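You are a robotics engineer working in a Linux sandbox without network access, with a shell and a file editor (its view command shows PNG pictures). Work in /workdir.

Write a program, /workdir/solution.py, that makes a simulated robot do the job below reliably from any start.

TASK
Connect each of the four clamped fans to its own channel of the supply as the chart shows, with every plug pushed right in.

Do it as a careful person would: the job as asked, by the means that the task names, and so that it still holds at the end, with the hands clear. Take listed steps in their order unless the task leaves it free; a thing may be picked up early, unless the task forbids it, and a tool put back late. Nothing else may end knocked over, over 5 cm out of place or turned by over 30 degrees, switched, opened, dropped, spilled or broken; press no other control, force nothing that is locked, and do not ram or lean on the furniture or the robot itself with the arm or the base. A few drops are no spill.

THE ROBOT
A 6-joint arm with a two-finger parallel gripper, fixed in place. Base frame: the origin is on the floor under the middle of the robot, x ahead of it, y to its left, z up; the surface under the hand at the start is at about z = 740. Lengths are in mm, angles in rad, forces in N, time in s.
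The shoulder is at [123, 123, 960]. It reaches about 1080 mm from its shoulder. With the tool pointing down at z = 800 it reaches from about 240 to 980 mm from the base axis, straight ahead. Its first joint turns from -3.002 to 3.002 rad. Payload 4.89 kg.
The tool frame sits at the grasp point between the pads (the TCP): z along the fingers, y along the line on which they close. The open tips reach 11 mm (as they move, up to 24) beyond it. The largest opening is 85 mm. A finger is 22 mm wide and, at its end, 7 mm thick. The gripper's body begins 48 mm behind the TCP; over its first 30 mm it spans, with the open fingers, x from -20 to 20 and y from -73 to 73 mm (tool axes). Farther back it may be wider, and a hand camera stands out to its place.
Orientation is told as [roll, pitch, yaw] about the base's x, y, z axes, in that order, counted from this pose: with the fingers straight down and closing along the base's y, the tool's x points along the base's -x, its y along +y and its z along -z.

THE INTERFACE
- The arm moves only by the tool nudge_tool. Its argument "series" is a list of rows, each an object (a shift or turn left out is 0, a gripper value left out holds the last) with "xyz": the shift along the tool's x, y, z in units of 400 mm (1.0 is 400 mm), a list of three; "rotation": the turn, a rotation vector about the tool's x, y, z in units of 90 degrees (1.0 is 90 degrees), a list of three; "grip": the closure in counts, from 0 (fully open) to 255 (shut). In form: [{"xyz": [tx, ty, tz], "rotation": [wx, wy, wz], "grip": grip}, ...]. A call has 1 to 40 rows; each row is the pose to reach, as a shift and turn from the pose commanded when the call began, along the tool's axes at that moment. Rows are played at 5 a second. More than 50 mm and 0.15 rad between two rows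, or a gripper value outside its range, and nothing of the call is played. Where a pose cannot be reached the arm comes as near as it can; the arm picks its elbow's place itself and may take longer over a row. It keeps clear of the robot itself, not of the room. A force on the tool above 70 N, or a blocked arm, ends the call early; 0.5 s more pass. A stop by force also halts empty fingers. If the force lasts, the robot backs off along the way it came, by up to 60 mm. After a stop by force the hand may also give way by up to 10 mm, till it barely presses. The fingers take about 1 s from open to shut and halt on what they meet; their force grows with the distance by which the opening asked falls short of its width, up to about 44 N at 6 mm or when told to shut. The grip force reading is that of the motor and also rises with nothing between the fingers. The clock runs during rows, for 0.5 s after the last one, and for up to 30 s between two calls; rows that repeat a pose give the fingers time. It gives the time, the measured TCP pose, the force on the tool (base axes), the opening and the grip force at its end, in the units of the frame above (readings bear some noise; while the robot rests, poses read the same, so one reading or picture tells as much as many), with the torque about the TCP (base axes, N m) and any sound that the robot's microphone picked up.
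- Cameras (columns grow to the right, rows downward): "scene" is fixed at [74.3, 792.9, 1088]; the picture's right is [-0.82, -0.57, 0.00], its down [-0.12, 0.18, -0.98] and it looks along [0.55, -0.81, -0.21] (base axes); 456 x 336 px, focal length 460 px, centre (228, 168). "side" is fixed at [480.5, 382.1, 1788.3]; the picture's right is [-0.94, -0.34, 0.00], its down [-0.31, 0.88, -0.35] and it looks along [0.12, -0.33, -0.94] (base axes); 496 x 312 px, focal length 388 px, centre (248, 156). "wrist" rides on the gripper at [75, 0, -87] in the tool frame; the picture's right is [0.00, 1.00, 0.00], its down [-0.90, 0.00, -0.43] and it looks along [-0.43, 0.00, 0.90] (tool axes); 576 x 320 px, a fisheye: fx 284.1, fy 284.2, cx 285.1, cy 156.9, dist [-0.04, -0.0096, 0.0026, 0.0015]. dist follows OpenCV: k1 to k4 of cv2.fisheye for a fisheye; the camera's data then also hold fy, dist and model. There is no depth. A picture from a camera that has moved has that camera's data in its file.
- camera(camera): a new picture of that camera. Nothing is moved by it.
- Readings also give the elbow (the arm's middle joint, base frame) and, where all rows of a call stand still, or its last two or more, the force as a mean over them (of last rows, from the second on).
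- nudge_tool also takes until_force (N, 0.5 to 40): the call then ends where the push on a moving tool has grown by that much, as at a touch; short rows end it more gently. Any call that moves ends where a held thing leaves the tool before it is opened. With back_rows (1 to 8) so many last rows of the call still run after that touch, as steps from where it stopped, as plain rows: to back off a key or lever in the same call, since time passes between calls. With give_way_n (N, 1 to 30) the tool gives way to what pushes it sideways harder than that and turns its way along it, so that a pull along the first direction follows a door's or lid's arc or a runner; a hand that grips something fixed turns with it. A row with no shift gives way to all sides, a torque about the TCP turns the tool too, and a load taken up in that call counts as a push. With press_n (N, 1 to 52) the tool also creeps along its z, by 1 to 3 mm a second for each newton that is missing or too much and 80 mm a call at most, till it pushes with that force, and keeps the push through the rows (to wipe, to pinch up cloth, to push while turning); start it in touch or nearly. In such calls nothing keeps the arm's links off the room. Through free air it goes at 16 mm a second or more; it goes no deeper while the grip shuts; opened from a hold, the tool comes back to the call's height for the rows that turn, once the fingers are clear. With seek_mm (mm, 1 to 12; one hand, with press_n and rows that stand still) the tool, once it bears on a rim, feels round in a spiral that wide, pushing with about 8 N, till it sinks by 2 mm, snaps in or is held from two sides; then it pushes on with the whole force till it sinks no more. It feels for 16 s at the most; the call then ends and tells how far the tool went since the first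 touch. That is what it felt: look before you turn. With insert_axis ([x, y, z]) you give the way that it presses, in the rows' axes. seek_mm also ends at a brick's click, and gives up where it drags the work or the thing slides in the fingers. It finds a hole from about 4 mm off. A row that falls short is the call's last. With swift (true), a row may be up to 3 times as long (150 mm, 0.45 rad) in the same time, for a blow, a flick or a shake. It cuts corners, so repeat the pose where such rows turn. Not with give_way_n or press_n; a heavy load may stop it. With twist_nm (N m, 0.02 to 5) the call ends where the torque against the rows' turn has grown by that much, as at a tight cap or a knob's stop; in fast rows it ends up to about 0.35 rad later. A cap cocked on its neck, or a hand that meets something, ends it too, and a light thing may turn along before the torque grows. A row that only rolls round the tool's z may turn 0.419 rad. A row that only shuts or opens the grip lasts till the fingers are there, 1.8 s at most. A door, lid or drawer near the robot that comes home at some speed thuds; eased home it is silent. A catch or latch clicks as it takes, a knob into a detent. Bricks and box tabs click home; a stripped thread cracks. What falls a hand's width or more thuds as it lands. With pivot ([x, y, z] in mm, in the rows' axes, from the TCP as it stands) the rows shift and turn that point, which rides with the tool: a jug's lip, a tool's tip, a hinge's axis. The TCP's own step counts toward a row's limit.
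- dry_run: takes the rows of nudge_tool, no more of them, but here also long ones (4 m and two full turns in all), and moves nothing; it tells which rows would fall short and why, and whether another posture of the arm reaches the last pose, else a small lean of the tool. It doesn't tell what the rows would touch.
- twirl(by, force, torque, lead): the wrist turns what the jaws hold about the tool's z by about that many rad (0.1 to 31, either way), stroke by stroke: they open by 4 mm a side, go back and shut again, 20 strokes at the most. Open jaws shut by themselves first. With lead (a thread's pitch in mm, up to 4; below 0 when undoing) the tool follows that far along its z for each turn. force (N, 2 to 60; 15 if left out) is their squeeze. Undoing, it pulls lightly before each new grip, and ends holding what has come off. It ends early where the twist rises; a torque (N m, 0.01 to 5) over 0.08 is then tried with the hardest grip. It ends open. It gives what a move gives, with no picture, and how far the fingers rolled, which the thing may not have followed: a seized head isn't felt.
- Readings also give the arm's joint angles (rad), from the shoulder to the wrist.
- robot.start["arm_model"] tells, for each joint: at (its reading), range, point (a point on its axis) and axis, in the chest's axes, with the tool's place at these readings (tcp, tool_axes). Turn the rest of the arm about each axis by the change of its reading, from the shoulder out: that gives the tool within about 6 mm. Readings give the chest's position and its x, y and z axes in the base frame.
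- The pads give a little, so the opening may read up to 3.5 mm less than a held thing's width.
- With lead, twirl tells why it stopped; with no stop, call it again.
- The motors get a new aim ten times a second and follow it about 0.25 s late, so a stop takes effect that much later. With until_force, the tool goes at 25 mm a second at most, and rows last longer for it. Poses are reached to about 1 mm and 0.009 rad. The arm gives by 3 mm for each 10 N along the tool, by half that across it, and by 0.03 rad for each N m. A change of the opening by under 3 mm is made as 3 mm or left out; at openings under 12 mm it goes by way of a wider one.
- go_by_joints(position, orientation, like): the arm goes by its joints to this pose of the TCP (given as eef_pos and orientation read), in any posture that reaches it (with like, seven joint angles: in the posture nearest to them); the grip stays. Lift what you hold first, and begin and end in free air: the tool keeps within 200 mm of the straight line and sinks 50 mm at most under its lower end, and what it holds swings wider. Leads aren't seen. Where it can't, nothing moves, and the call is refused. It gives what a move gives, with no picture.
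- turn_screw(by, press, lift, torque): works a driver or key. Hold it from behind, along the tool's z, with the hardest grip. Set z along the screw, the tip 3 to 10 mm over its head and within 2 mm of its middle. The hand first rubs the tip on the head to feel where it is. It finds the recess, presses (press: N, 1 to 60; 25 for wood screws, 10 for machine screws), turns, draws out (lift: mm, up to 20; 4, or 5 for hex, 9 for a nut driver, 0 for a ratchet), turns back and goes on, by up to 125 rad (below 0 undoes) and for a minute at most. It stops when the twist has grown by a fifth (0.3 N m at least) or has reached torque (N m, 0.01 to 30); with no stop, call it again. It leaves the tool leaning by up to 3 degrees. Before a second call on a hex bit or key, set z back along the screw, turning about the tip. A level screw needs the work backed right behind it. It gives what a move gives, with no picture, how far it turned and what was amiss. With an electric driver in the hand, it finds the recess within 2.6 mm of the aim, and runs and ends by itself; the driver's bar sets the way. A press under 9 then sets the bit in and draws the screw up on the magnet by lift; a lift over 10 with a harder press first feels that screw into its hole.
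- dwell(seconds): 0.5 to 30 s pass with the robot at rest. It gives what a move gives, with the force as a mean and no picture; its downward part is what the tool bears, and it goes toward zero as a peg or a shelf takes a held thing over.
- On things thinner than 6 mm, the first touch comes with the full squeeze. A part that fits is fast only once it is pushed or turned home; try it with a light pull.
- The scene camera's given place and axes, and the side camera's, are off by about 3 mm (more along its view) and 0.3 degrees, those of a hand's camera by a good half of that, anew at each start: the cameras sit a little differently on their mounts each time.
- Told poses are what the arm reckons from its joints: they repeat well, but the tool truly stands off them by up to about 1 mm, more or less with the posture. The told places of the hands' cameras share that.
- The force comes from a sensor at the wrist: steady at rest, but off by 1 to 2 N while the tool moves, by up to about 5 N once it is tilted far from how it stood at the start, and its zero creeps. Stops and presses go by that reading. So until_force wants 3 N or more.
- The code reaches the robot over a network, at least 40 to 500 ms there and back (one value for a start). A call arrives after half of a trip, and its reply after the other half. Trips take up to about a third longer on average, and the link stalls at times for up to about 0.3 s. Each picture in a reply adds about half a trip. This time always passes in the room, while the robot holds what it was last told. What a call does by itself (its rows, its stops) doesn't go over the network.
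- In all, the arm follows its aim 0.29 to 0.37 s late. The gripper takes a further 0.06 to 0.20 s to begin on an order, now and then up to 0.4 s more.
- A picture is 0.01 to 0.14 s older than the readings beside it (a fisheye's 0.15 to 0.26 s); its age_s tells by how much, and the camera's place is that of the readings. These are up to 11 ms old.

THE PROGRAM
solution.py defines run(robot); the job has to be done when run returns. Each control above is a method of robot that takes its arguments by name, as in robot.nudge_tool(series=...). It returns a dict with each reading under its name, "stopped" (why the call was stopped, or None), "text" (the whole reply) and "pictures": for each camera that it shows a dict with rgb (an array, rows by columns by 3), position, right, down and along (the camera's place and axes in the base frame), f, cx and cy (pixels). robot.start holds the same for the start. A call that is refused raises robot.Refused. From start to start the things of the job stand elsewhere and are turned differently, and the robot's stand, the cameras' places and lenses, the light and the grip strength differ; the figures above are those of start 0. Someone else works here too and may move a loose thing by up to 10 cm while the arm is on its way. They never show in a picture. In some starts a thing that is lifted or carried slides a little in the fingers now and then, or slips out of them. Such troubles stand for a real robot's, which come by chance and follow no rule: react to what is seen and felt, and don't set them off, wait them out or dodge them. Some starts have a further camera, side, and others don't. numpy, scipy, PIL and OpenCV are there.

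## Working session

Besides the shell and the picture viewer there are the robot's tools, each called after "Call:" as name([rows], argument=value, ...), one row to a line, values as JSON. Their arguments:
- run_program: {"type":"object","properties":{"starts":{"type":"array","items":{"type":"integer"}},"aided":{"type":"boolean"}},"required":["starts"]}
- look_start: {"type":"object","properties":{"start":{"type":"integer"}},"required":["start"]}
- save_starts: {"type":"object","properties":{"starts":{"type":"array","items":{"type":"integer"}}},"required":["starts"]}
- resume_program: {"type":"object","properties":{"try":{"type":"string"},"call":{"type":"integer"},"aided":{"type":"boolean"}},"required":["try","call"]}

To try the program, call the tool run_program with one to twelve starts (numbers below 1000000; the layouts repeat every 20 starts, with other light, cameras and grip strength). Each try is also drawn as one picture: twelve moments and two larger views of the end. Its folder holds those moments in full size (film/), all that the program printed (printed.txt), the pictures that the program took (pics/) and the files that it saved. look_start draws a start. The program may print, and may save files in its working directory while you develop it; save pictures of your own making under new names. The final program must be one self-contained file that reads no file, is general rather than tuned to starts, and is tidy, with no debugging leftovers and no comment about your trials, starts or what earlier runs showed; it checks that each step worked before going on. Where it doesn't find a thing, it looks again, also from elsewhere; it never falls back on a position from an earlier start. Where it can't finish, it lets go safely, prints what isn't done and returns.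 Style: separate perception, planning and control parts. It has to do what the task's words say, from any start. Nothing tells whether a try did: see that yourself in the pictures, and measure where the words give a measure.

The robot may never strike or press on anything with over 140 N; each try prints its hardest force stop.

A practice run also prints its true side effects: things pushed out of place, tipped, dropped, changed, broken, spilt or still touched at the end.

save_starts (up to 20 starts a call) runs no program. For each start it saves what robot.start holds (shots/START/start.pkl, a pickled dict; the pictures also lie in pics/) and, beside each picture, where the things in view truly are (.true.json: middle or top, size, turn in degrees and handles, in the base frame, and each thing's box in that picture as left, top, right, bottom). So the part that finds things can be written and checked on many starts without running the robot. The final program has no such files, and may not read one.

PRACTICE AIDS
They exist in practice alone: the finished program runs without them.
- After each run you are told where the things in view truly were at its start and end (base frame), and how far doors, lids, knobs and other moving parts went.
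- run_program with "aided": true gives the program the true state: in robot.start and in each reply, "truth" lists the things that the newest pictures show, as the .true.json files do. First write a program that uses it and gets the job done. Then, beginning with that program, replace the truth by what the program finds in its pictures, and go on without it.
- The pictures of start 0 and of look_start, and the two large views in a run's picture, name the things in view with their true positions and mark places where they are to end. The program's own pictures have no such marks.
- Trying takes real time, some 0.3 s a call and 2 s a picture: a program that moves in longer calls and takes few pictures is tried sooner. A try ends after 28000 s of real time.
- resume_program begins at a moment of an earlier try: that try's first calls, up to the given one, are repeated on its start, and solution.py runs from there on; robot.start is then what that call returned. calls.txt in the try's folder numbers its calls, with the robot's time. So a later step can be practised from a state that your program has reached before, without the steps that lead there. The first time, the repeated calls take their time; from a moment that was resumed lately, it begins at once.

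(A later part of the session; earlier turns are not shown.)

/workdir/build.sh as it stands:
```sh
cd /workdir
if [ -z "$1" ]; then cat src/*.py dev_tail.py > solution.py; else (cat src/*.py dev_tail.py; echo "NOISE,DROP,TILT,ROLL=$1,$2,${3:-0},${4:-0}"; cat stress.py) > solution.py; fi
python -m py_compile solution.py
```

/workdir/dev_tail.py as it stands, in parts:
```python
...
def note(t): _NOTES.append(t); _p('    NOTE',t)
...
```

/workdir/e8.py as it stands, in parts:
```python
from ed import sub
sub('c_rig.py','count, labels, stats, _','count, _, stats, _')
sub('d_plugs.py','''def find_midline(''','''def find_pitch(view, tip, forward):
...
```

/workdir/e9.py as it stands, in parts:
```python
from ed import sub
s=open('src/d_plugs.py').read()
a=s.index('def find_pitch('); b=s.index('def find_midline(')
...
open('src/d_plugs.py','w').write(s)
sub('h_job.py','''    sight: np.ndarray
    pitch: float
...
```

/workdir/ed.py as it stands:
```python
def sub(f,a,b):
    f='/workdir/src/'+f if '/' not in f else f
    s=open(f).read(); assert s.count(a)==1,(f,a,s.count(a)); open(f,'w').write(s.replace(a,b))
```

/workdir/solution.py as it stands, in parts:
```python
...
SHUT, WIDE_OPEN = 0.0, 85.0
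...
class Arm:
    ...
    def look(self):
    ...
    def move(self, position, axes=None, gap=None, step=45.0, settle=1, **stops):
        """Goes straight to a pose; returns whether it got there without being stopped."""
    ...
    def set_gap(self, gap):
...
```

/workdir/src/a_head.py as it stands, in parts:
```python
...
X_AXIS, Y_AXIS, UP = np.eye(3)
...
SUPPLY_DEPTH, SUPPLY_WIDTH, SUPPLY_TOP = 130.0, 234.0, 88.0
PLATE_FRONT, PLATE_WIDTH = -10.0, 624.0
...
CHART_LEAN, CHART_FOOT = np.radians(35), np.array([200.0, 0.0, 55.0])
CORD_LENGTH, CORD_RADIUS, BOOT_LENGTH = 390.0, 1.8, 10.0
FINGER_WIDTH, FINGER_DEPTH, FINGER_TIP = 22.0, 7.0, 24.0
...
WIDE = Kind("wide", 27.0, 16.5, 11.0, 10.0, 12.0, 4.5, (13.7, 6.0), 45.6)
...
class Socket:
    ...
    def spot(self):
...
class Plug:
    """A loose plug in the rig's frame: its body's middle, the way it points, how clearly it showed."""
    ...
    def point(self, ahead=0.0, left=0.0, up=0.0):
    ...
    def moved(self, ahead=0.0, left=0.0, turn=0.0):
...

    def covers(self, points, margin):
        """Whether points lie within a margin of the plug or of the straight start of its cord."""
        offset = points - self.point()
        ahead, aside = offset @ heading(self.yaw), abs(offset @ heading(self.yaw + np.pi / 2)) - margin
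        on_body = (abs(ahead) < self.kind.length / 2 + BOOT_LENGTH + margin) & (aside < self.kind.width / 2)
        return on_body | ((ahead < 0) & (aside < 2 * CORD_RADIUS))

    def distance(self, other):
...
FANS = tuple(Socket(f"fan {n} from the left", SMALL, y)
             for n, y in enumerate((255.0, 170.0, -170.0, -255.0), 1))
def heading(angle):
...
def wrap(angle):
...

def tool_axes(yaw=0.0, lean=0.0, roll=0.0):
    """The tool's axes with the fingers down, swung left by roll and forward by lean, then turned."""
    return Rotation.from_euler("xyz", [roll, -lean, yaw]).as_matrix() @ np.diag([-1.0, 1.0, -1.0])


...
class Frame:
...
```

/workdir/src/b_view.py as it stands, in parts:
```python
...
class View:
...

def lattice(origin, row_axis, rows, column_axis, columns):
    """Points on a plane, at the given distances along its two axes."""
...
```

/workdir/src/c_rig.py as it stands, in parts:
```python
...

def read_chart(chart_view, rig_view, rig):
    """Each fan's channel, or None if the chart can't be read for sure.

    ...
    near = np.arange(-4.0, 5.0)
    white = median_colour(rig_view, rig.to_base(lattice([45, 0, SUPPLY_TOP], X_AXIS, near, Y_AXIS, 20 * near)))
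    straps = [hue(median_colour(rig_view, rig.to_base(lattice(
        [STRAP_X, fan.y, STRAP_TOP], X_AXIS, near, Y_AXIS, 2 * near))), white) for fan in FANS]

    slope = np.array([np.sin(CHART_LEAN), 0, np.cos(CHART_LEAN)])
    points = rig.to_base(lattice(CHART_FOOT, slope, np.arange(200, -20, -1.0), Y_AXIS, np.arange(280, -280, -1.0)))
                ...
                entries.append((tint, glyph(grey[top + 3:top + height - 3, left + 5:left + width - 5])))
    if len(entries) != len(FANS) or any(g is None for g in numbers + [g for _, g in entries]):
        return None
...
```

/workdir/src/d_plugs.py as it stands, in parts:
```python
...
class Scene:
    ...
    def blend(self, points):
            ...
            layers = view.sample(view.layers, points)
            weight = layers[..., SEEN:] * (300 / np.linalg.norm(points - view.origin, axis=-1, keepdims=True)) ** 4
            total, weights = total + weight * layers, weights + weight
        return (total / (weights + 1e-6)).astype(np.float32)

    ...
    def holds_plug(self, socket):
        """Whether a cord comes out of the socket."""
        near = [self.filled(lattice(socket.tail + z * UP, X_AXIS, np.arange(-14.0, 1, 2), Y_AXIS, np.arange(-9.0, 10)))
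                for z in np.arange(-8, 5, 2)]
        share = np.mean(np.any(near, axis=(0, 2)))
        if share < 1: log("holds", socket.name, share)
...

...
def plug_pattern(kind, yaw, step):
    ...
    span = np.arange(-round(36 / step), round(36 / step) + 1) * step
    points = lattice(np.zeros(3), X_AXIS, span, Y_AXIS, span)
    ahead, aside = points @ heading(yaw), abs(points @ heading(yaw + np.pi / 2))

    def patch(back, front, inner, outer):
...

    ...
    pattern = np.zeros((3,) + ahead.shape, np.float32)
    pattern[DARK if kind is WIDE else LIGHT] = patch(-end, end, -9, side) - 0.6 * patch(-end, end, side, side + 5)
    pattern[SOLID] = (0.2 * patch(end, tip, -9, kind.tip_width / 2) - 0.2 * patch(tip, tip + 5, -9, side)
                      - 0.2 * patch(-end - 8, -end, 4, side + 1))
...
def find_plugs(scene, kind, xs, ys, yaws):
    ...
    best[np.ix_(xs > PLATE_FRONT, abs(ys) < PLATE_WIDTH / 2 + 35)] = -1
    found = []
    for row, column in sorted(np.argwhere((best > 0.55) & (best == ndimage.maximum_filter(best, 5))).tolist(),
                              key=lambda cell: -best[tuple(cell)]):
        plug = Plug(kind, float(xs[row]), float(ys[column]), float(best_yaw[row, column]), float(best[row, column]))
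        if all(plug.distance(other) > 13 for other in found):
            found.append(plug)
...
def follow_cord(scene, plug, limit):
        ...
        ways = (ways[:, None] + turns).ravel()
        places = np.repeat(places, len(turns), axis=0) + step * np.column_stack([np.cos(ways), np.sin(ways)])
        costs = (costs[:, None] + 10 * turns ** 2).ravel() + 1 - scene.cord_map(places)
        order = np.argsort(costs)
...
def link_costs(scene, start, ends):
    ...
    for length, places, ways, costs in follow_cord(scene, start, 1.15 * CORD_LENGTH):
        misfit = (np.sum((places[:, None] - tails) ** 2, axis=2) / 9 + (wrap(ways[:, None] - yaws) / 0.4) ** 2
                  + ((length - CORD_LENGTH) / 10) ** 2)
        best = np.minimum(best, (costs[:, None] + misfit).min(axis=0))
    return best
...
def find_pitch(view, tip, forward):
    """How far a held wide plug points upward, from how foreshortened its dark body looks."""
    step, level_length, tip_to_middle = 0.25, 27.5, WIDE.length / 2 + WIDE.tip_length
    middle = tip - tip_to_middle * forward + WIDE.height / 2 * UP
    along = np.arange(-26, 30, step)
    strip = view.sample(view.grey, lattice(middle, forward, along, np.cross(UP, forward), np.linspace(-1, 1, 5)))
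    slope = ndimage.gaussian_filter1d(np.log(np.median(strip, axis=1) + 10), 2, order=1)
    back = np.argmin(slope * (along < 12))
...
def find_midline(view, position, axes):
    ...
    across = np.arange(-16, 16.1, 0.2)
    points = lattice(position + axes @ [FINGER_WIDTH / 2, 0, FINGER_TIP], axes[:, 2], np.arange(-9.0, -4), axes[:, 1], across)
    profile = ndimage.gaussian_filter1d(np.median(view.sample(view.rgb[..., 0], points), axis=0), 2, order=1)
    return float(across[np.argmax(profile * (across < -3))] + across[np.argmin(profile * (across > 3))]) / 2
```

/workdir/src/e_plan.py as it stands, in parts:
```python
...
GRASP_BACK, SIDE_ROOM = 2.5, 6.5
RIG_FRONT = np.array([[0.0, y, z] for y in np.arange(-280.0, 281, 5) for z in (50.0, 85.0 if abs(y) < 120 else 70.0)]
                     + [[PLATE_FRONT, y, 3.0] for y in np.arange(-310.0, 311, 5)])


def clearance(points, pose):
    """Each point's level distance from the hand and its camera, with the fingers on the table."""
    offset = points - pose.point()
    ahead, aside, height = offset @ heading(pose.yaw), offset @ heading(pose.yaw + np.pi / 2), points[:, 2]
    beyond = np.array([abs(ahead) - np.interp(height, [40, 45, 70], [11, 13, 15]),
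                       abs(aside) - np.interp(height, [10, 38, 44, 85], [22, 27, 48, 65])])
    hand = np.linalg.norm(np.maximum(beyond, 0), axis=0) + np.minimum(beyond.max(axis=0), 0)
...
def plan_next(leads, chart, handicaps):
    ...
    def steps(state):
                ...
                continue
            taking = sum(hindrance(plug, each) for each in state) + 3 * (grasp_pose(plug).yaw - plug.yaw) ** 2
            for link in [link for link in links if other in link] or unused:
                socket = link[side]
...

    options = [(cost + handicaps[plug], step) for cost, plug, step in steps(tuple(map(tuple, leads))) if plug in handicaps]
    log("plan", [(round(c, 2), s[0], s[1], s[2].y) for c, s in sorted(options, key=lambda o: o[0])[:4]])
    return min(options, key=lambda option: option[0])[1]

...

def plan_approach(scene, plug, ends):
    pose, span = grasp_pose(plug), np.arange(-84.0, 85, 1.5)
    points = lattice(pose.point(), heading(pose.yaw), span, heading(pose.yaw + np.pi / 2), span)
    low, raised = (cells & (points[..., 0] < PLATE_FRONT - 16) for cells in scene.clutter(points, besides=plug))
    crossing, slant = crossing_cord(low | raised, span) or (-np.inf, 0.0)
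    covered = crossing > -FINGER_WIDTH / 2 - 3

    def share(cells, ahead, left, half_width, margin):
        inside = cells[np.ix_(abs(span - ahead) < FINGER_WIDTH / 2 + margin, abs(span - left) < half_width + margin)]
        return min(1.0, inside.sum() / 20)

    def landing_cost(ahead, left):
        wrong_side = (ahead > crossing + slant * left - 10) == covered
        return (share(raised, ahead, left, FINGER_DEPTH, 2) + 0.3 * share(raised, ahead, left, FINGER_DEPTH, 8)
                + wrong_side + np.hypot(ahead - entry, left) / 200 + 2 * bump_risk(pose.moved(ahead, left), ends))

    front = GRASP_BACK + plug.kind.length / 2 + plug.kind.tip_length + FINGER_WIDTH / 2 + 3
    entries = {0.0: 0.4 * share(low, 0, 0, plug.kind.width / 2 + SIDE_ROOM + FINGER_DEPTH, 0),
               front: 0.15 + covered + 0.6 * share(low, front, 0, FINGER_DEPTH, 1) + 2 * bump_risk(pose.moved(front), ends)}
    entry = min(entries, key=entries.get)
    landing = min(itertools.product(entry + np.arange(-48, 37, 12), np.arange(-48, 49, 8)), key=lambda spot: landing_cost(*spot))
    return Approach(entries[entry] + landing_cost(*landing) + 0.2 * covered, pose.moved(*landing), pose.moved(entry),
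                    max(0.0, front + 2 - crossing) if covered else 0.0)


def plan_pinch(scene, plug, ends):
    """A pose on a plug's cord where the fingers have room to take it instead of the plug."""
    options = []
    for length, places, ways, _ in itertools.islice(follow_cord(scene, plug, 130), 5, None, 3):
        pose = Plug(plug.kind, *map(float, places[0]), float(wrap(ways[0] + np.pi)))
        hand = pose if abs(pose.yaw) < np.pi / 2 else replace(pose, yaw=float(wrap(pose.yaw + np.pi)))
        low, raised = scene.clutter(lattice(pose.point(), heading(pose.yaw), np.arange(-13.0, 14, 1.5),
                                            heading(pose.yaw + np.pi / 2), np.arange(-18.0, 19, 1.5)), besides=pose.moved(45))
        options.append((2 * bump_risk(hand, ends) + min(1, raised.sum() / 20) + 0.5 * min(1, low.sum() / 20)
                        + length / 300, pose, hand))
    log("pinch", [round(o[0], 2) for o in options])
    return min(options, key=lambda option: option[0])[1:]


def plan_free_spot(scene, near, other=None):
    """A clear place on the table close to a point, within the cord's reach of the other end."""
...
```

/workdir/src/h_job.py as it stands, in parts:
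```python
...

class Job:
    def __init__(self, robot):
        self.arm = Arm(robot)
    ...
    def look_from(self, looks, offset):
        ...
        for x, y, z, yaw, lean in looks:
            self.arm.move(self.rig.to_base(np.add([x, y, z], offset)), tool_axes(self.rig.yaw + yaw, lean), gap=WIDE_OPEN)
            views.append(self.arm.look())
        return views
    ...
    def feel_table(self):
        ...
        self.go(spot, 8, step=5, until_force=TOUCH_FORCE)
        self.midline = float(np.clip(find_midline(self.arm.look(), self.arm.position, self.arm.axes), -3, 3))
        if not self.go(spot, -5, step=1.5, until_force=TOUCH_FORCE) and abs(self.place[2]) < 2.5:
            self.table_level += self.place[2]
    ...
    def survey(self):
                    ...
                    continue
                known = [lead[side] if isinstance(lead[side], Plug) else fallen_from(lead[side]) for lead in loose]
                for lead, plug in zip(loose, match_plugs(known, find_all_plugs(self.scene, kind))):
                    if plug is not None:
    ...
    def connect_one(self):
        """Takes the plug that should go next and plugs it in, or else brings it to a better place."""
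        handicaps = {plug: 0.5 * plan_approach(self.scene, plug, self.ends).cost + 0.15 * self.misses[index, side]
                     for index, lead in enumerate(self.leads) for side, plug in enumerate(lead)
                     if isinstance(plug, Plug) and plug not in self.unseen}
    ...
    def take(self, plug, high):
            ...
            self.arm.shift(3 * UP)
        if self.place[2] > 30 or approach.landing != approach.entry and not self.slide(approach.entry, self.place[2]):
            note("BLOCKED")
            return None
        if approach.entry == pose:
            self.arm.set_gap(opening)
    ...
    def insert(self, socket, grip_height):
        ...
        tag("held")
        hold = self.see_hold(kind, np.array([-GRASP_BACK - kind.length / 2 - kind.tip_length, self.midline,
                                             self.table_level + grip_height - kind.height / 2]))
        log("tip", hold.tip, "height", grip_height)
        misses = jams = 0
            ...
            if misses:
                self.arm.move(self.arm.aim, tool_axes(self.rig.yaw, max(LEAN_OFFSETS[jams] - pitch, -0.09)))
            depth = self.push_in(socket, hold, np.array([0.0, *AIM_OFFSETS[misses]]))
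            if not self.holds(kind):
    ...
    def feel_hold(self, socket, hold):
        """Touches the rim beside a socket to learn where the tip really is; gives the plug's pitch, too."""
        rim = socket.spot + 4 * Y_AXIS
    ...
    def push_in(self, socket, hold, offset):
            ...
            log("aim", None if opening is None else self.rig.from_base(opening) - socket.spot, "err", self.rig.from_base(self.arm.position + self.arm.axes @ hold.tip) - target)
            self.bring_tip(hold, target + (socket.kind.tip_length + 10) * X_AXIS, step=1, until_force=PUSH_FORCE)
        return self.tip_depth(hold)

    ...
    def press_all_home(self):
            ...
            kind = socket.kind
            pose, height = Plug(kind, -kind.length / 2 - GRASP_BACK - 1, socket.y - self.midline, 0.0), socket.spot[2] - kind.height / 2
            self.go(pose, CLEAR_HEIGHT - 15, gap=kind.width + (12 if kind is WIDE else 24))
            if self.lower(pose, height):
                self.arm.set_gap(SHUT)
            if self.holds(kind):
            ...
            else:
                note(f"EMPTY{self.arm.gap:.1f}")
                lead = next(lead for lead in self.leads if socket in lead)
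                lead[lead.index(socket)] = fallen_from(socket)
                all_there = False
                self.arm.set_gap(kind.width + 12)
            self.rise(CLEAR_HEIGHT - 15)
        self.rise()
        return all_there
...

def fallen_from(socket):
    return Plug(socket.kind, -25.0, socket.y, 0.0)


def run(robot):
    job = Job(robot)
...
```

```bash
cd /workdir && cat > e10.py <<'EOF'
from ed import sub
A,C,D,E,H='a_head.py','c_rig.py','d_plugs.py','e_plan.py','h_job.py'
sub(A,'''    def covers(self, points, margin):
        """Whether points lie within a margin of the plug or of the straight start of its cord."""
        offset = points - self.point()
        ahead, aside = offset @ heading(self.yaw), abs(offset @ heading(self.yaw + np.pi / 2)) - margin
        on_body = (abs(ahead) < self.kind.length / 2 + BOOT_LENGTH + margin) & (aside < self.kind.width / 2)
        return on_body | ((ahead < 0) & (aside < 2 * CORD_RADIUS))
''','''    def offsets(self, points):
        """How far points lie ahead of the plug's middle, and how far to either side of its axis."""
        offset = points - self.point()
        return offset @ heading(self.yaw), abs(offset @ heading(self.yaw + np.pi / 2))

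    def surroundings(self, ahead, left):
        """A lattice of points on the table, along and across the plug."""
        return lattice(self.point(), heading(self.yaw), ahead, heading(self.yaw + np.pi / 2), left)

    def covers(self, points, margin):
        """Whether points lie within a margin of the plug or of the straight start of its cord."""
        ahead, aside = self.offsets(points)
        alongside = abs(ahead) < self.kind.length / 2 + BOOT_LENGTH + margin
        on_body = alongside & (aside < self.kind.width / 2 + margin)
        return on_body | ((ahead < 0) & (aside < 2 * CORD_RADIUS + margin))
''')
s=open('src/b_view.py').read(); i=s.index('def lattice('); lat=s[i:].rstrip()+'\n'
open('src/b_view.py','w').write(s[:i].rstrip()+'\n')
sub(A,'def tool_axes(',lat+'\n\ndef tool_axes(')
sub(C,'''    white = median_colour(rig_view, rig.to_base(lattice([45, 0, SUPPLY_TOP], X_AXIS, near, Y_AXIS, 20 * near)))
''','''    white = median_colour(rig_view, rig.to_base(lattice(
        [45, 0, SUPPLY_TOP], X_AXIS, near, Y_AXIS, 20 * near)))
''')
s=open('src/c_rig.py').read()
a=s.index('    slope = np.array([np.sin(CHART_LEAN)'); b=s.index('    if len(entries) != len(FANS)')
s=s[:a]+'    entries = chart_entries(chart_view, rig)\n'+s[b:]
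s=s.replace('''near, Y_AXIS, 2 * near))), white) for fan in FANS]

''','''near, Y_AXIS, 2 * near))), white) for fan in FANS]
''')
s=s.replace('def read_chart(','''def chart_entries(view, rig):
    """The chart's entries, each as the hue of a fan's picture and the glyph in the box under it."""
    slope = np.array([np.sin(CHART_LEAN), 0, np.cos(CHART_LEAN)])
    points = lattice(CHART_FOOT, slope, np.arange(200, -20, -1.0), Y_AXIS, np.arange(280, -280, -1.0))
    sheet = view.sample(view.rgb, rig.to_base(points))
    grey = sheet.mean(axis=2)
    dark = ndimage.binary_fill_holes(ndimage.binary_closing(grey < 0.6 * np.median(grey), iterations=3))
    boxes = ndimage.binary_opening(dark, iterations=4)
    _, _, stats, _ = cv2.connectedComponentsWithStats(np.uint8(boxes))
    rows, columns = np.indices(grey.shape)
    entries = []
    for left, top, width, height, area in stats[1:]:
        if 38 < width < 62 and 36 < height < 60 and area > 0.8 * width * height:
            radius = np.hypot(rows - (top - 1.43 * height), columns - (left + width / 2)) / width
            if (radius < 0.4).any():
                tint = hue(np.median(sheet[abs(radius - 0.28) < 0.07], axis=0),
                           np.median(sheet[abs(radius - 0.65) < 0.1], axis=0))
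                entries.append((tint, glyph(grey[top + 3:top + height - 3, left + 5:left + width - 5])))
    return entries


def read_chart(''')
open('src/c_rig.py','w').write(s)
sub(C,'''    row, column = row + peak_offset(match[row - 1:row + 2, column]), \\
        column + peak_offset(match[row, column - 1:column + 2])
    return rig.to_base(spot + [0, column * step - reach[0], row * step - reach[1]])
''','''    left = (column + peak_offset(match[row, column - 1:column + 2])) * step - reach[0]
    up = (row + peak_offset(match[row - 1:row + 2, column])) * step - reach[1]
    return rig.to_base(spot + [0, left, up])
''')
sub(D,'''            weight = layers[..., SEEN:] * (300 / np.linalg.norm(points - view.origin, axis=-1, keepdims=True)) ** 4
''','''            distance = np.linalg.norm(points - view.origin, axis=-1, keepdims=True)
            weight = layers[..., SEEN:] * (300 / distance) ** 4
''')
sub(D,'''        near = [self.filled(lattice(socket.tail + z * UP, X_AXIS, np.arange(-14.0, 1, 2), Y_AXIS, np.arange(-9.0, 10)))
                for z in np.arange(-8, 5, 2)]
''','''        behind = lattice(socket.tail, X_AXIS, np.arange(-14.0, 1, 2), Y_AXIS, np.arange(-9.0, 10))
        near = [self.filled(behind + z * UP) for z in np.arange(-8, 5, 2)]
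''')
sub(D,'''    points = lattice(np.zeros(3), X_AXIS, span, Y_AXIS, span)
    ahead, aside = points @ heading(yaw), abs(points @ heading(yaw + np.pi / 2))
''','''    ahead, aside = Plug(kind, 0.0, 0.0, yaw).offsets(lattice(np.zeros(3), X_AXIS, span, Y_AXIS, span))
''')
sub(D,'''    pattern[DARK if kind is WIDE else LIGHT] = patch(-end, end, -9, side) - 0.6 * patch(-end, end, side, side + 5)
''','''    body = patch(-end, end, -9, side) - 0.6 * patch(-end, end, side, side + 5)
    pattern[DARK if kind is WIDE else LIGHT] = body
''')
sub(D,'''    found = []
    for row, column in sorted(np.argwhere((best > 0.55) & (best == ndimage.maximum_filter(best, 5))).tolist(),
                              key=lambda cell: -best[tuple(cell)]):
        plug = Plug(kind, float(xs[row]), float(ys[column]), float(best_yaw[row, column]), float(best[row, column]))
''','''    peaks = np.argwhere((best > 0.55) & (best == ndimage.maximum_filter(best, 5)))
    found = []
    for row, column in sorted(peaks, key=lambda cell: -best[tuple(cell)]):
        plug = Plug(kind, *map(float, (xs[row], ys[column], best_yaw[row, column], best[row, column])))
''')
sub(D,'''        places = np.repeat(places, len(turns), axis=0) + step * np.column_stack([np.cos(ways), np.sin(ways)])
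''','''        strides = step * np.column_stack([np.cos(ways), np.sin(ways)])
        places = np.repeat(places, len(turns), axis=0) + strides
''')
sub(D,'''        misfit = (np.sum((places[:, None] - tails) ** 2, axis=2) / 9 + (wrap(ways[:, None] - yaws) / 0.4) ** 2
                  + ((length - CORD_LENGTH) / 10) ** 2)
''','''        misfit = (np.sum((places[:, None] - tails) ** 2, axis=2) / 9
                  + (wrap(ways[:, None] - yaws) / 0.4) ** 2 + ((length - CORD_LENGTH) / 10) ** 2)
''')
sub(D,'''    along = np.arange(-26, 30, step)
    strip = view.sample(view.grey, lattice(middle, forward, along, np.cross(UP, forward), np.linspace(-1, 1, 5)))
''','''    along, across = np.arange(-26, 30, 0.25), np.linspace(-1, 1, 5)
    strip = view.sample(view.grey, lattice(middle, forward, along, np.cross(UP, forward), across))
''')
sub(D,'step, level_length, tip_to_middle = 0.25, 27.5,','level_length, tip_to_middle = 27.5,')
sub(D,'''    points = lattice(position + axes @ [FINGER_WIDTH / 2, 0, FINGER_TIP], axes[:, 2], np.arange(-9.0, -4), axes[:, 1], across)
    profile = ndimage.gaussian_filter1d(np.median(view.sample(view.rgb[..., 0], points), axis=0), 2, order=1)
    return float(across[np.argmax(profile * (across < -3))] + across[np.argmin(profile * (across > 3))]) / 2
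''','''    corner = position + axes @ [FINGER_WIDTH / 2, 0, FINGER_TIP]
    strip = view.sample(view.rgb[..., 0], lattice(corner, axes[:, 2], np.arange(-9.0, -4), axes[:, 1], across))
    slope = ndimage.gaussian_filter1d(np.median(strip, axis=0), 2, order=1)
    return float(across[np.argmax(slope * (across < -3))] + across[np.argmin(slope * (across > 3))]) / 2
''')
sub(E,'''RIG_FRONT = np.array([[0.0, y, z] for y in np.arange(-280.0, 281, 5) for z in (50.0, 85.0 if abs(y) < 120 else 70.0)]
''','''RIG_FRONT = np.array([[0.0, y, z] for y in np.arange(-280.0, 281, 5)
                      for z in (50.0, 85.0 if abs(y) < 120 else 70.0)]
''')
sub(E,'''    offset = points - pose.point()
    ahead, aside, height = offset @ heading(pose.yaw), offset @ heading(pose.yaw + np.pi / 2), points[:, 2]
''','''    (ahead, aside), height = pose.offsets(points), points[:, 2]
''')
sub(E,'abs(aside) - np.interp','aside - np.interp')
sub(E,'''            taking = sum(hindrance(plug, each) for each in state) + 3 * (grasp_pose(plug).yaw - plug.yaw) ** 2
''','''            askew = grasp_pose(plug).yaw - plug.yaw
            taking = sum(hindrance(plug, each) for each in state) + 3 * askew ** 2
''')
sub(E,'''    options = [(cost + handicaps[plug], step) for cost, plug, step in steps(tuple(map(tuple, leads))) if plug in handicaps]
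''','''    options = [(cost + handicaps[plug], step)
               for cost, plug, step in steps(tuple(map(tuple, leads))) if plug in handicaps]
''')
s=open('src/e_plan.py').read()
a=s.index('def plan_approach('); b=s.index('def plan_free_spot(')
s=s[:a]+'''def plan_approach(scene, plug, ends):
    """The way to a plug that is least likely to catch a cord."""
    kind, pose, span = plug.kind, grasp_pose(plug), np.arange(-84.0, 85, 1.5)
    points = pose.surroundings(span, span)
    low, raised = (cells & (points[..., 0] < PLATE_FRONT - 16) for cells in scene.clutter(points, plug))
    crossing, slant = crossing_cord(low | raised, span) or (-np.inf, 0.0)
    covered = crossing > -FINGER_WIDTH / 2 - 3

    def share(cells, ahead, left, half_width, margin):
        rows, columns = abs(span - ahead) < FINGER_WIDTH / 2 + margin, abs(span - left) < half_width + margin
        return min(1.0, cells[np.ix_(rows, columns)].sum() / 20)

    def landing_cost(spot):
        ahead, left = spot
        cords = share(raised, *spot, FINGER_DEPTH, 2) + 0.3 * share(raised, *spot, FINGER_DEPTH, 8)
        wrong_side = (ahead > crossing + slant * left - 10) == covered
        way = np.hypot(ahead - entry, left) / 200
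        return cords + wrong_side + way + 2 * bump_risk(pose.moved(*spot), ends)

    front = GRASP_BACK + kind.length / 2 + kind.tip_length + FINGER_WIDTH / 2 + 3
    entries = {0.0: 0.4 * share(low, 0, 0, kind.width / 2 + SIDE_ROOM + FINGER_DEPTH, 0),
               front: (0.15 + covered + 0.6 * share(low, front, 0, FINGER_DEPTH, 1)
                       + 2 * bump_risk(pose.moved(front), ends))}
    entry = min(entries, key=entries.get)
    landing = min(itertools.product(entry + np.arange(-48, 37, 12), np.arange(-48, 49, 8)), key=landing_cost)
    return Approach(entries[entry] + landing_cost(landing) + 0.2 * covered, pose.moved(*landing),
                    pose.moved(entry), max(0.0, front + 2 - crossing) if covered else 0.0)


def plan_pinch(scene, plug, ends):
    """Where the fingers have room to take a plug's cord: the cord's pose there and the hand's."""
    options = []
    for length, places, ways, _ in itertools.islice(follow_cord(scene, plug, 130), 5, None, 3):
        pose = Plug(plug.kind, *map(float, places[0]), float(wrap(ways[0] + np.pi)))
        hand = pose if abs(pose.yaw) < np.pi / 2 else replace(pose, yaw=float(wrap(pose.yaw + np.pi)))
        points = pose.surroundings(np.arange(-13.0, 14, 1.5), np.arange(-18.0, 19, 1.5))
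        low, raised = (min(1, cells.sum() / 20) for cells in scene.clutter(points, besides=pose.moved(45)))
        options.append((2 * bump_risk(hand, ends) + raised + 0.5 * low + length / 300, pose, hand))
    log("pinch", [round(o[0], 2) for o in options])
    return min(options, key=lambda option: option[0])[1:]


'''+s[b:]
open('src/e_plan.py','w').write(s)
sub(H,'''            self.arm.move(self.rig.to_base(np.add([x, y, z], offset)), tool_axes(self.rig.yaw + yaw, lean), gap=WIDE_OPEN)
''','''            position = self.rig.to_base(np.add([x, y, z], offset))
            self.arm.move(position, tool_axes(self.rig.yaw + yaw, lean), gap=WIDE_OPEN)
''')
sub(H,'''        self.midline = float(np.clip(find_midline(self.arm.look(), self.arm.position, self.arm.axes), -3, 3))
''','''        midline = find_midline(self.arm.look(), self.arm.position, self.arm.axes)
        self.midline = float(np.clip(midline, -3, 3))
''')
sub(H,'''                known = [lead[side] if isinstance(lead[side], Plug) else fallen_from(lead[side]) for lead in loose]
''','''                known = [as_loose(lead[side]) for lead in loose]
''')
sub(H,'lead[lead.index(socket)] = fallen_from(socket)','lead[lead.index(socket)] = as_loose(socket)')
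sub(H,'''def fallen_from(socket):
    return Plug(socket.kind, -25.0, socket.y, 0.0)


''','')
sub(H,'''class Job:
''','''def as_loose(end):
    """A lead's end as a loose plug; one that has left its socket is expected right under it."""
    return end if isinstance(end, Plug) else Plug(end.kind, -25.0, end.y, 0.0)


class Job:
    """Keeps track of the leads' ends and plugs them in one by one."""

''')
sub(H,'''        handicaps = {plug: 0.5 * plan_approach(self.scene, plug, self.ends).cost + 0.15 * self.misses[index, side]
''','''        handicaps = {plug: (0.5 * plan_approach(self.scene, plug, self.ends).cost
                            + 0.15 * self.misses[index, side])
''')
sub(H,'''        if self.place[2] > 30 or approach.landing != approach.entry and not self.slide(approach.entry, self.place[2]):
            note("BLOCKED")
            return None
''','''        if self.place[2] > 30:
            note("HIGH")
            return None
        if approach.landing != approach.entry and not self.slide(approach.entry, self.place[2]):
            note("BLOCKED")
            return None
''')
sub(H,'''        hold = self.see_hold(kind, np.array([-GRASP_BACK - kind.length / 2 - kind.tip_length, self.midline,
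                                             self.table_level + grip_height - kind.height / 2]))
''','''        reach = GRASP_BACK + kind.length / 2 + kind.tip_length
        level = self.table_level + grip_height - kind.height / 2
        hold = self.see_hold(kind, np.array([-reach, self.midline, level]))
''')
sub(H,'''                self.arm.move(self.arm.aim, tool_axes(self.rig.yaw, max(LEAN_OFFSETS[jams] - pitch, -0.09)))
''','''                lean = max(LEAN_OFFSETS[jams] - pitch, -0.09)
                self.arm.move(self.arm.aim, tool_axes(self.rig.yaw, lean))
''')
sub(H,'''"""Touches the rim beside a socket to learn where the tip really is; gives the plug's pitch, too."""''','''"""Touches a socket's rim to learn where the tip really is; gives the plug's pitch, too."""''')
sub(H,'''            self.bring_tip(hold, target + (socket.kind.tip_length + 10) * X_AXIS, step=1, until_force=PUSH_FORCE)
''','''            beyond = target + (socket.kind.tip_length + 10) * X_AXIS
            self.bring_tip(hold, beyond, step=1, until_force=PUSH_FORCE)
''')
sub(H,'''            pose, height = Plug(kind, -kind.length / 2 - GRASP_BACK - 1, socket.y - self.midline, 0.0), socket.spot[2] - kind.height / 2
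''','''            pose = Plug(kind, -kind.length / 2 - GRASP_BACK - 1, socket.y - self.midline, 0.0)
''')
sub(H,'''            if self.lower(pose, height):
                self.arm.set_gap(SHUT)''','''            if self.lower(pose, kind.socket_z - kind.height / 2):
                self.arm.set_gap(SHUT)''')
EOF
python e10.py && python final.py -v && sed -n '/^class Job/,$p' solution.py
```

```text
lines 1268 long 1 [(588, 111)]
class Job:
    """Keeps track of the leads' ends and plugs them in one by one."""

    def __init__(self, robot):
        self.arm = Arm(robot)
        self.rig = self.chart = self.scene = None
        self.leads, self.unseen = [], set()
        self.misses = collections.Counter()
        self.table_level, self.midline = FINGER_TIP, 0.0
        self.rolls = itertools.cycle((0.75, 0.75, -0.75, -0.75))

    def work(self):
        self.read_rig()
        self.sort_leads()
        self.feel_table()
        pressed = False
        for _ in range(MOST_ROUNDS):
            if any(isinstance(end, Plug) for end in self.ends):
                self.connect_one()
                pressed = False
            elif not pressed:
                pressed = self.press_all_home()
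            else:
                return
            self.survey()
        raise Unfinished("too many attempts")

    @property
    def ends(self):
        return list(itertools.chain(*self.leads))

    def open_fans(self):
        return [fan.name for fan in FANS if [(self.chart or {}).get(fan), fan] not in self.leads]

    # ---- moving in the rig's frame ----

    def go(self, pose, height, roll=0.0, **options):
        """Takes the fingers to a pose, with their tips at a height over the table."""
        axes = tool_axes(self.rig.yaw + pose.yaw, roll=roll)
        tips = self.rig.to_base(pose.point(up=height))
        return self.arm.move(tips - self.table_level * axes[:, 2], axes, **options)

    @property
    def place(self):
        """The fingertips' place in the rig's frame."""
        return self.rig.from_base(self.arm.position) - self.table_level * UP

    def rise(self, height=CLEAR_HEIGHT):
        if self.place[2] < height - 3:
            self.arm.shift((height - self.place[2]) * UP, step=25)

    def carry(self, pose):
        """Lifts what is held over the cords and takes it to a pose; tells whether it came freely."""
        lift = CARRY_HEIGHT - self.place[2]
        return (lift < 30 or self.arm.shift(lift * UP, step=10, until_force=SNAG_FORCE)) \
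            and self.slide(pose, CARRY_HEIGHT, step=10)

    def look_from(self, looks, offset):
        views = []
        for x, y, z, yaw, lean in looks:
            position = self.rig.to_base(np.add([x, y, z], offset))
            self.arm.move(position, tool_axes(self.rig.yaw + yaw, lean), gap=WIDE_OPEN)
            views.append(self.arm.look())
        return views

    # ---- finding out how things stand ----

    def read_rig(self):
        """Finds the supply, measures the sockets and reads the chart."""
        for lookout, offset in zip(LOOKOUTS, itertools.cycle(OTHER_ANGLES)):
            self.arm.move(lookout, tool_axes(0, 0.35), gap=WIDE_OPEN)
            self.rig = find_supply(self.arm.look())
            if self.rig is None:
                continue
            chart_view, *socket_views = self.look_from((CHART_LOOK,) + SOCKET_LOOKS, offset)
            fit = fit_rig(socket_views, self.rig)
            if fit is not None:
                self.rig, self.arm.mount = fit
                chart_view.remount(self.arm.mount)
                self.chart = read_chart(chart_view, socket_views[0], self.rig)
                if self.chart is not None:
                    return
        raise Unfinished("the supply, the fans or the chart could not be made out")

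    def sort_leads(self):
        """Finds the plugs and which two belong to each lead."""
        for offset in OTHER_ANGLES:
            self.scene = Scene(self.look_from(TABLE_LOOKS, offset), self.rig)
            self.leads = find_leads(self.scene) or []
            if self.leads:
                return
        raise Unfinished("the four leads could not be made out")

    def feel_table(self):
        """Touches a bare spot with shut fingers, to learn their height and their line in the picture."""
        x, y, _ = plan_free_spot(self.scene, -140 * X_AXIS)
        spot = Plug(SMALL, x, y, 0.0)
        self.go(spot, 40, gap=SHUT)
        self.go(spot, 8, step=5, until_force=TOUCH_FORCE)
        midline = find_midline(self.arm.look(), self.arm.position, self.arm.axes)
        self.midline = float(np.clip(midline, -3, 3))
        if not self.go(spot, -5, step=1.5, until_force=TOUCH_FORCE) and abs(self.place[2]) < 2.5:
            self.table_level += self.place[2]
        self.rise()

    def survey(self):
        """Looks over the table and brings the ends of the leads up to date."""
        for offset in OTHER_ANGLES:
            self.scene = Scene(self.look_from(TABLE_LOOKS, offset), self.rig)
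            self.unseen = set()
            for side, kind in enumerate((WIDE, SMALL)):
                loose = [lead for lead in self.leads
                         if isinstance(lead[side], Plug) or not self.scene.holds_plug(lead[side])]
                if not loose:
                    continue
                known = [as_loose(lead[side]) for lead in loose]
                for lead, plug in zip(loose, match_plugs(known, find_all_plugs(self.scene, kind))):
                    if plug is not None:
                        lead[side] = plug
                    elif isinstance(lead[side], Plug):
                        self.unseen.add(lead[side])
            if not self.unseen:
                return
        if all(isinstance(end, Socket) or end in self.unseen for end in self.ends):
            raise Unfinished("a plug is nowhere to be seen")

    # ---- one plug ----

    def connect_one(self):
        """Takes the plug that should go next and plugs it in, or else brings it to a better place."""
        handicaps = {plug: (0.5 * plan_approach(self.scene, plug, self.ends).cost
                            + 0.15 * self.misses[index, side])
                     for index, lead in enumerate(self.leads) for side, plug in enumerate(lead)
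                     if isinstance(plug, Plug) and plug not in self.unseen}
        index, side, socket = plan_next(self.leads, self.chart, handicaps)
        lead, misses = self.leads[index], self.misses[index, side]
        self.misses[index, side] += 1
        plug, other = self.look_closely(lead[side]), lead[1 - side]
        if plug is None:
            if misses % 2 == 0:
                return
            plug = lead[side]
        if bump_risk(grasp_pose(plug), self.ends) > 0.6 and misses % 3 != 2 or misses % 4 == 3:
            lead[side] = self.haul(plug, other)
        elif (grip_height := self.take(plug, high=misses % 2 == 1)) is not None:
            if not self.holds(plug.kind):
                lead[side] = self.put_aside(plug.kind, other, next(self.rolls))
            elif self.insert(socket, grip_height):
                lead[side] = socket
            else:
                lead[side] = self.put_aside(plug.kind, other)
        self.rise()

    def look_closely(self, plug):
        self.go(plug.moved(25), CLEAR_HEIGHT, gap=SHUT)
        view = self.arm.look()
        self.scene = Scene(self.scene.views + [view], self.rig)
        return find_plug_again(Scene([view], self.rig), plug)

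    def holds(self, kind):
        return -1.5 < self.arm.gap - kind.width < 1.3

    def lower(self, pose, height):
        """Brings the fingers straight down, gently; tells whether they got about that low."""
        far = self.place[2] > height + 15
        if (not far or self.go(pose, height + 8, step=5, until_force=TOUCH_FORCE)) \
                and self.go(pose, height, step=2, until_force=TOUCH_FORCE):
            return True
        self.arm.shift(1.0 * UP)
        return self.place[2] < height + 4.5

    def slide(self, pose, height, step=4):
        """Moves the fingers along gently; tells whether nothing held them back."""
        return self.go(pose, height, step=step, until_force=SNAG_FORCE)

    def take(self, plug, high):
        """Grips a plug by its sides; gives the fingertips' height as they shut, or None if it fails.

        high: the fingers open higher over the plug, and grip above cords that lie beside it.
        """
        kind, pose = plug.kind, grasp_pose(plug)
        opening = kind.width + 2 * SIDE_ROOM + 16 * abs(pose.yaw - plug.yaw)
        over, height = (kind.height + 9, 4.0) if high else (kind.height + 2, 1.0)
        approach = plan_approach(self.scene, plug, self.ends)
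        self.go(approach.landing, CLEAR_HEIGHT - 10)
        self.lower(approach.landing, over)
        if self.place[2] > over + 1.5:
            self.arm.shift(3 * UP)
        if self.place[2] > 30:
            return None
        if approach.landing != approach.entry and not self.slide(approach.entry, self.place[2]):
            return None
        if approach.entry == pose:
            self.arm.set_gap(opening)
            self.lower(pose, height)
        else:
            self.lower(approach.entry, height)
            self.arm.set_gap(opening)
            self.slide(pose, self.place[2])
        if self.place[2] > kind.height - 3.5 or np.linalg.norm((self.place - pose.point())[:2]) > 5:
            return None
        self.arm.set_gap(SHUT)
        on_its_side = abs(self.arm.gap - kind.height) < 1.3
        on_an_edge = high and abs(self.arm.gap - np.hypot(kind.width, kind.height)) < 1.5
        if not (self.holds(kind) or on_its_side or on_an_edge):
            self.arm.set_gap(opening)
            return None
        grip_height = self.place[2]
        if approach.retreat:
            self.slide(pose.moved(-approach.retreat), grip_height + 1.5, step=2)
        return grip_height

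    def see_hold(self, kind, guess):
        """How the held plug sits, with its tip on the level of a guess; the guess if it isn't clear."""
        view, position, axes = self.arm.look(), self.arm.position, self.arm.axes
        top = kind.tip_height / 2 * UP
        found = find_tip(view, position + axes @ guess + top, -axes[:, 0], kind)
        if found is None:
            return Hold(guess, X_AXIS)
        return Hold(axes.T @ (found - top - position), axes.T @ (found - view.origin) * [1, 0, 1])

    def bring_tip(self, hold, target, **options):
        """Moves the tool so that the held plug's tip comes to a point of the rig's frame."""
        return self.arm.move(self.rig.to_base(target) - self.arm.axes @ hold.tip, **options)

    def tip_depth(self, hold):
        return self.rig.from_base(self.arm.position + self.arm.axes @ hold.tip)[0]

    def insert(self, socket, grip_height):
        """Carries the plug just gripped to a socket and pushes it home; tells whether it went in."""
        kind = socket.kind
        reach = GRASP_BACK + kind.length / 2 + kind.tip_length
        level = self.table_level + grip_height - kind.height / 2
        hold = self.see_hold(kind, np.array([-reach, self.midline, level]))
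        misses = jams = 0
        while misses < len(AIM_OFFSETS) and jams < len(LEAN_OFFSETS):
            if not self.carry(Plug(kind, -108.0, socket.y, 0.0)) or not self.holds(kind):
                return False
            seen = self.see_hold(kind, hold.tip)
            hold = seen.shifted(hold.tip[0] - seen.tip[0], X_AXIS)
            pitch = 0.0
            if misses:
                hold, pitch = self.feel_hold(socket, hold)
            if not (-14 < hold.tip[2] - FINGER_TIP < 7 and -0.3 < pitch < 0.13):
                return False
            if misses:
                lean = max(LEAN_OFFSETS[jams] - pitch, -0.09)
                self.arm.move(self.arm.aim, tool_axes(self.rig.yaw, lean))
            depth = self.push_in(socket, hold, np.array([0.0, *AIM_OFFSETS[misses]]))
            if not self.holds(kind):
                return False
            if self.arm.heard("snap") or misses and depth > kind.tip_length - 2:
                self.let_go_seated(kind)
                return True
            if misses and depth > 2:
                jams += 1
            else:
                misses += 1
            self.arm.shift(-18 * heading(self.rig.yaw), step=5)
        return False

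    def feel_hold(self, socket, hold):
        """Touches a socket's rim to learn where the tip really is; gives the plug's pitch, too."""
        rim = socket.spot + 4 * Y_AXIS
        self.bring_tip(hold, rim - 12 * X_AXIS, step=15, settle=2)
        if not self.bring_tip(hold, rim + 9 * X_AXIS, step=1, until_force=TOUCH_FORCE):
            hold = hold.shifted(-self.tip_depth(hold), self.arm.axes.T @ heading(self.rig.yaw))
        self.arm.shift(-15 * heading(self.rig.yaw), step=5)
        tip, forward = self.arm.position + self.arm.axes @ hold.tip, -self.arm.axes[:, 0]
        pitch = find_pitch(self.arm.look(), tip, forward) if socket.kind is WIDE else 0.0
        return hold, pitch

    def push_in(self, socket, hold, offset):
        """Lines the tip up with a socket and pushes; gives how deep it went."""
        target = socket.spot + offset + 0.3 * UP
        self.bring_tip(hold, target - 15 * X_AXIS, step=15, settle=2)
        if self.holds(socket.kind):
            opening = find_opening(self.arm.look(), self.rig, socket.spot, socket.kind.opening, (3, 4))
            if opening is not None:
                target[1] = self.rig.from_base(opening)[1] + offset[1]
            self.bring_tip(hold, target - 5 * X_AXIS, step=4, until_force=TOUCH_FORCE)
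            beyond = target + (socket.kind.tip_length + 10) * X_AXIS
            self.bring_tip(hold, beyond, step=1, until_force=PUSH_FORCE)
        return self.tip_depth(hold)

    def let_go_seated(self, kind):
        self.arm.move(self.arm.position - 0.3 * heading(self.rig.yaw))
        self.arm.set_gap(kind.width + 10)

    def put_aside(self, kind, other, roll=0.0):
        """Lays what the fingers hold on a clear spot; gives the plug as it is then expected to lie.

        With a roll, a plug that was gripped on its side or edge is tipped so that it falls flat.
        """
        x, y, _ = self.place
        spot = Plug(kind, float(x), float(y), 0.0)
        if self.arm.gap > 1.5:
            x, y, _ = plan_free_spot(self.scene, self.place, other)
            spot = Plug(kind, float(x), float(y), 0.0)
            if not (self.carry(spot) and roll):
                self.lower(spot, 2.0)
            elif self.lower(spot, 17.0):
                self.go(spot, 17.0, roll, step=3)
        self.arm.set_gap(kind.width + 2 * SIDE_ROOM)
        return spot

    def haul(self, plug, other):
        """Draws a plug that the hand can't get at to a clear spot by its cord."""
        pose, hand = plan_pinch(self.scene, plug, self.ends)
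        self.go(hand, CLEAR_HEIGHT - 10, gap=18)
        if not self.lower(hand, 0.3):
            return plug
        self.arm.set_gap(SHUT)
        if self.arm.gap < 3 * CORD_RADIUS:
            x, y, _ = plan_free_spot(self.scene, plug.point() - 90 * X_AXIS, other)
            spot = replace(plug, x=float(x), y=float(y), yaw=0.0)
            end = spot.moved(-plug.distance(pose), turn=float(wrap(hand.yaw - pose.yaw)))
            if self.slide(replace(hand, x=hand.x - 45), 8) and self.carry(end):
                self.lower(end, 2.0)
                plug = spot
        self.arm.set_gap(18)
        return plug

    # ---- the last check ----

    def press_all_home(self):
        """Takes each seated plug once more and pushes it, in case later work has eased it out."""
        all_there = True
        for socket in sorted(self.ends, key=lambda end: -end.y):
            kind = socket.kind
            pose = Plug(kind, -kind.length / 2 - GRASP_BACK - 1, socket.y - self.midline, 0.0)
            self.go(pose, CLEAR_HEIGHT - 15, gap=kind.width + (12 if kind is WIDE else 24))
            if self.lower(pose, kind.socket_z - kind.height / 2):
                self.arm.set_gap(SHUT)
            if self.holds(kind):
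                self.arm.shift(13 * heading(self.rig.yaw), step=1.5, until_force=PUSH_FORCE)
                self.let_go_seated(kind)
            else:
                lead = next(lead for lead in self.leads if socket in lead)
                lead[lead.index(socket)] = as_loose(socket)
                all_there = False
                self.arm.set_gap(kind.width + 12)
            self.rise(CLEAR_HEIGHT - 15)
        self.rise()
        return all_there

    def stand_clear(self):
        """Puts down whatever is held and lifts the hand away."""
        if self.scene is not None and self.place[2] < CLEAR_HEIGHT:
            if self.arm.grip == GRIP_COUNTS[0]:
                self.put_aside(WIDE, None)
            self.rise(2 * CLEAR_HEIGHT)


def run(robot):
    job = Job(robot)
    try:
        job.work()
        print("All four fans are connected as the chart shows.")
    except (Unfinished, robot.Refused) as trouble:
        job.stand_clear()
        print(f"Not done: {trouble}. Not connected: {', '.join(job.open_fans()) or 'none'}.")
```

```bash
cd /workdir && python - <<'EOF'
from ed import sub
sub('d_plugs.py','''    corner = position + axes @ [FINGER_WIDTH / 2, 0, FINGER_TIP]
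    strip = view.sample(view.rgb[..., 0], lattice(corner, axes[:, 2], np.arange(-9.0, -4), axes[:, 1], across))
    slope = ndimage.gaussian_filter1d(np.median(strip, axis=0), 2, order=1)
''','''    corner = position + axes @ [FINGER_WIDTH / 2, 0, FINGER_TIP]
    points = lattice(corner, axes[:, 2], np.arange(-9.0, -4), axes[:, 1], across)
    slope = ndimage.gaussian_filter1d(np.median(view.sample(view.rgb[..., 0], points), axis=0), 2, order=1)
''')
sub('h_job.py','''                note(f"EMPTY{self.arm.gap:.1f}")
                lead = next(lead for lead in self.leads if socket in lead)
                lead[lead.index(socket)] = as_loose(socket)
                all_there = False
                self.arm.set_gap(kind.width + 12)
''','''                note(f"EMPTY{self.arm.gap:.1f}")
                if self.arm.gap < kind.height:
                    lead = next(lead for lead in self.leads if socket in lead)
                    lead[lead.index(socket)] = as_loose(socket)
                    all_there = False
                self.arm.set_gap(kind.width + 12)
''')
sub('h_job.py','''        """Takes each seated plug once more and pushes it, in case later work has eased it out."""''','''        """Pushes each seated plug once more, in case it has eased out; tells whether all were there."""''')
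EOF
python final.py -v; sh build.sh
```

```text
lines 1269 long 0 []
```

Call:
run_program(starts=[207,208,209])

```text
start 207: the program ran to its end; ended at 620 s after 318 calls; force stops 0; side effects: none; picture: runs/037_start207/film.png
truly, at the start (base frame, mm): charging lead middle [596.0, 280.0, 742.0]; wide plug middle [663.0, 174.0, 745.0], turned -128.0 degrees; small plug middle [715.0, 241.0, 744.0], turned -128.0 degrees; charging lead middle [671.0, 136.0, 744.0]; wide plug middle [781.0, 82.0, 745.0], turned -95.0 degrees; small plug middle [789.0, 166.0, 744.0], turned -95.0 degrees; charging lead middle [660.0, 15.0, 742.0]; wide plug middle [782.0, -12.0, 745.0], turned -122.0 degrees; small plug middle [737.0, -83.0, 744.0], turned -122.0 degrees; charging lead middle [614.0, -189.0, 742.0]; wide plug middle [731.0, -145.0, 745.0], turned -89.0 degrees; small plug middle [732.0, -229.0, 744.0], turned -89.0 degrees
truly, at the end (base frame, mm): charging lead middle [723.0, 138.0, 770.0]; wide plug middle [825.0, 18.0, 786.0], turned -90.0 degrees; small plug middle [825.0, 255.0, 794.0], turned -90.0 degrees; charging lead middle [714.0, 122.0, 765.0]; wide plug middle [825.0, 90.0, 786.0], turned -90.0 degrees; small plug middle [825.0, 170.0, 794.0], turned -90.0 degrees; charging lead middle [723.0, -58.0, 764.0]; wide plug middle [825.0, 54.0, 786.0], turned -90.0 degrees; small plug middle [825.0, -170.0, 794.0], turned -90.0 degrees; charging lead middle [719.0, -154.0, 765.0]; wide plug middle [825.0, -54.0, 786.0], turned -90.0 degrees; small plug middle [825.0, -255.0, 794.0], turned -90.0 degrees; channel chart middle [1121.0, 0.0, 873.0], turned -90.0 degrees
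All four fans are connected as the chart shows.
real 507 cpu 48
w90 ok8.4 s170 ok6.6 w54 ok8.2 w-54 ok8.9 s-170 ok6.2 s-255 ok6.7 s255 ok6.3 w18 land-12,8R30:0.39 ok8.7

start 208: the program ran to its end; ended at 569 s after 316 calls; force stops 0; side effects: none; picture: runs/037_start208/film.png
truly, at the start (base frame, mm): charging lead middle [535.0, 227.0, 742.0]; wide plug middle [619.0, 135.0, 745.0], turned -118.0 degrees; small plug middle [658.0, 209.0, 744.0], turned -118.0 degrees; charging lead middle [579.0, 7.0, 742.0]; wide plug middle [705.0, 2.0, 745.0], turned -78.0 degrees; small plug middle [678.0, 81.0, 744.0], turned -70.0 degrees; charging lead middle [545.0, -57.0, 744.0]; wide plug middle [670.0, -65.0, 745.0], turned -114.0 degrees; small plug middle [637.0, -141.0, 744.0], turned -115.0 degrees; charging lead middle [580.0, -273.0, 742.0]; wide plug middle [705.0, -279.0, 745.0], turned -113.0 degrees; small plug middle [672.0, -357.0, 744.0], turned -113.0 degrees
truly, at the end (base frame, mm): charging lead middle [673.0, 86.0, 769.0]; wide plug middle [775.0, -32.0, 786.0], turned -90.0 degrees; small plug middle [775.0, 205.0, 794.0], turned -90.0 degrees; charging lead middle [663.0, 87.0, 764.0]; wide plug middle [775.0, 40.0, 786.0], turned -90.0 degrees; small plug middle [775.0, 120.0, 794.0], turned -90.0 degrees; charging lead middle [672.0, -110.0, 764.0]; wide plug middle [775.0, 4.0, 786.0], turned -90.0 degrees; small plug middle [775.0, -220.0, 794.0], turned -90.0 degrees; charging lead middle [669.0, -204.0, 765.0]; wide plug middle [775.0, -104.0, 786.0], turned -90.0 degrees; small plug middle [775.0, -305.0, 794.0], turned -90.0 degrees; channel chart middle [1071.0, -50.0, 873.0], turned -90.0 degrees
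All four fans are connected as the chart shows.
real 471 cpu 48
w90 ok8.6 s-170 ok7.2 w54 ok8.6 w18 ok9.4 s170 ok7.2 s255 ok7.1 w-54 ok8.9 s-255 ok7.5

start 209: the program ran to its end; ended at 799 s after 384 calls; force stops 0; side effects: none; picture: runs/037_start209/film.png
truly, at the start (base frame, mm): charging lead middle [704.0, 167.0, 742.0]; wide plug middle [824.0, 132.0, 745.0], turned -86.0 degrees; small plug middle [818.0, 216.0, 744.0], turned -86.0 degrees; charging lead middle [700.0, 57.0, 742.0]; wide plug middle [783.0, -36.0, 745.0], turned -119.0 degrees; small plug middle [823.0, 38.0, 744.0], turned -119.0 degrees; charging lead middle [660.0, -244.0, 742.0]; wide plug middle [755.0, -162.0, 745.0], turned -55.0 degrees; small plug middle [781.0, -239.0, 744.0], turned -75.0 degrees; charging lead middle [716.0, -340.0, 742.0]; wide plug middle [837.0, -306.0, 745.0], turned -93.0 degrees; small plug middle [828.0, -389.0, 744.0], turned -96.0 degrees
truly, at the end (base frame, mm): charging lead middle [773.0, 38.0, 769.0]; wide plug middle [875.0, -82.0, 786.0], turned -90.0 degrees; small plug middle [875.0, 155.0, 794.0], turned -90.0 degrees; charging lead middle [762.0, 34.0, 763.0]; wide plug middle [875.0, -10.0, 785.0], turned -90.0 degrees; small plug middle [875.0, 70.0, 794.0], turned -90.0 degrees; charging lead middle [772.0, -157.0, 765.0]; wide plug middle [875.0, -46.0, 786.0], turned -90.0 degrees; small plug middle [875.0, -270.0, 794.0], turned -90.0 degrees; charging lead middle [769.0, -254.0, 765.0]; wide plug middle [875.0, -154.0, 786.0], turned -90.0 degrees; small plug middle [875.0, -355.0, 794.0], turned -90.0 degrees; channel chart middle [1173.0, -106.0, 873.0], turned -90.0 degrees
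All four fans are connected as the chart shows.
real 750 cpu 47
s170 ok6.2 w90 ok8.4 w18 MISS3.9 f-0.1 p6 MISS6.3 f-0.1 p7 MISS7.3 f0.3 p6 MISS5.4 s255 ok7.1 w18 ok8.0 w54 ok9.4 w-54 ok9.1 s-170 ok7.2 s-255 ok7.3
```

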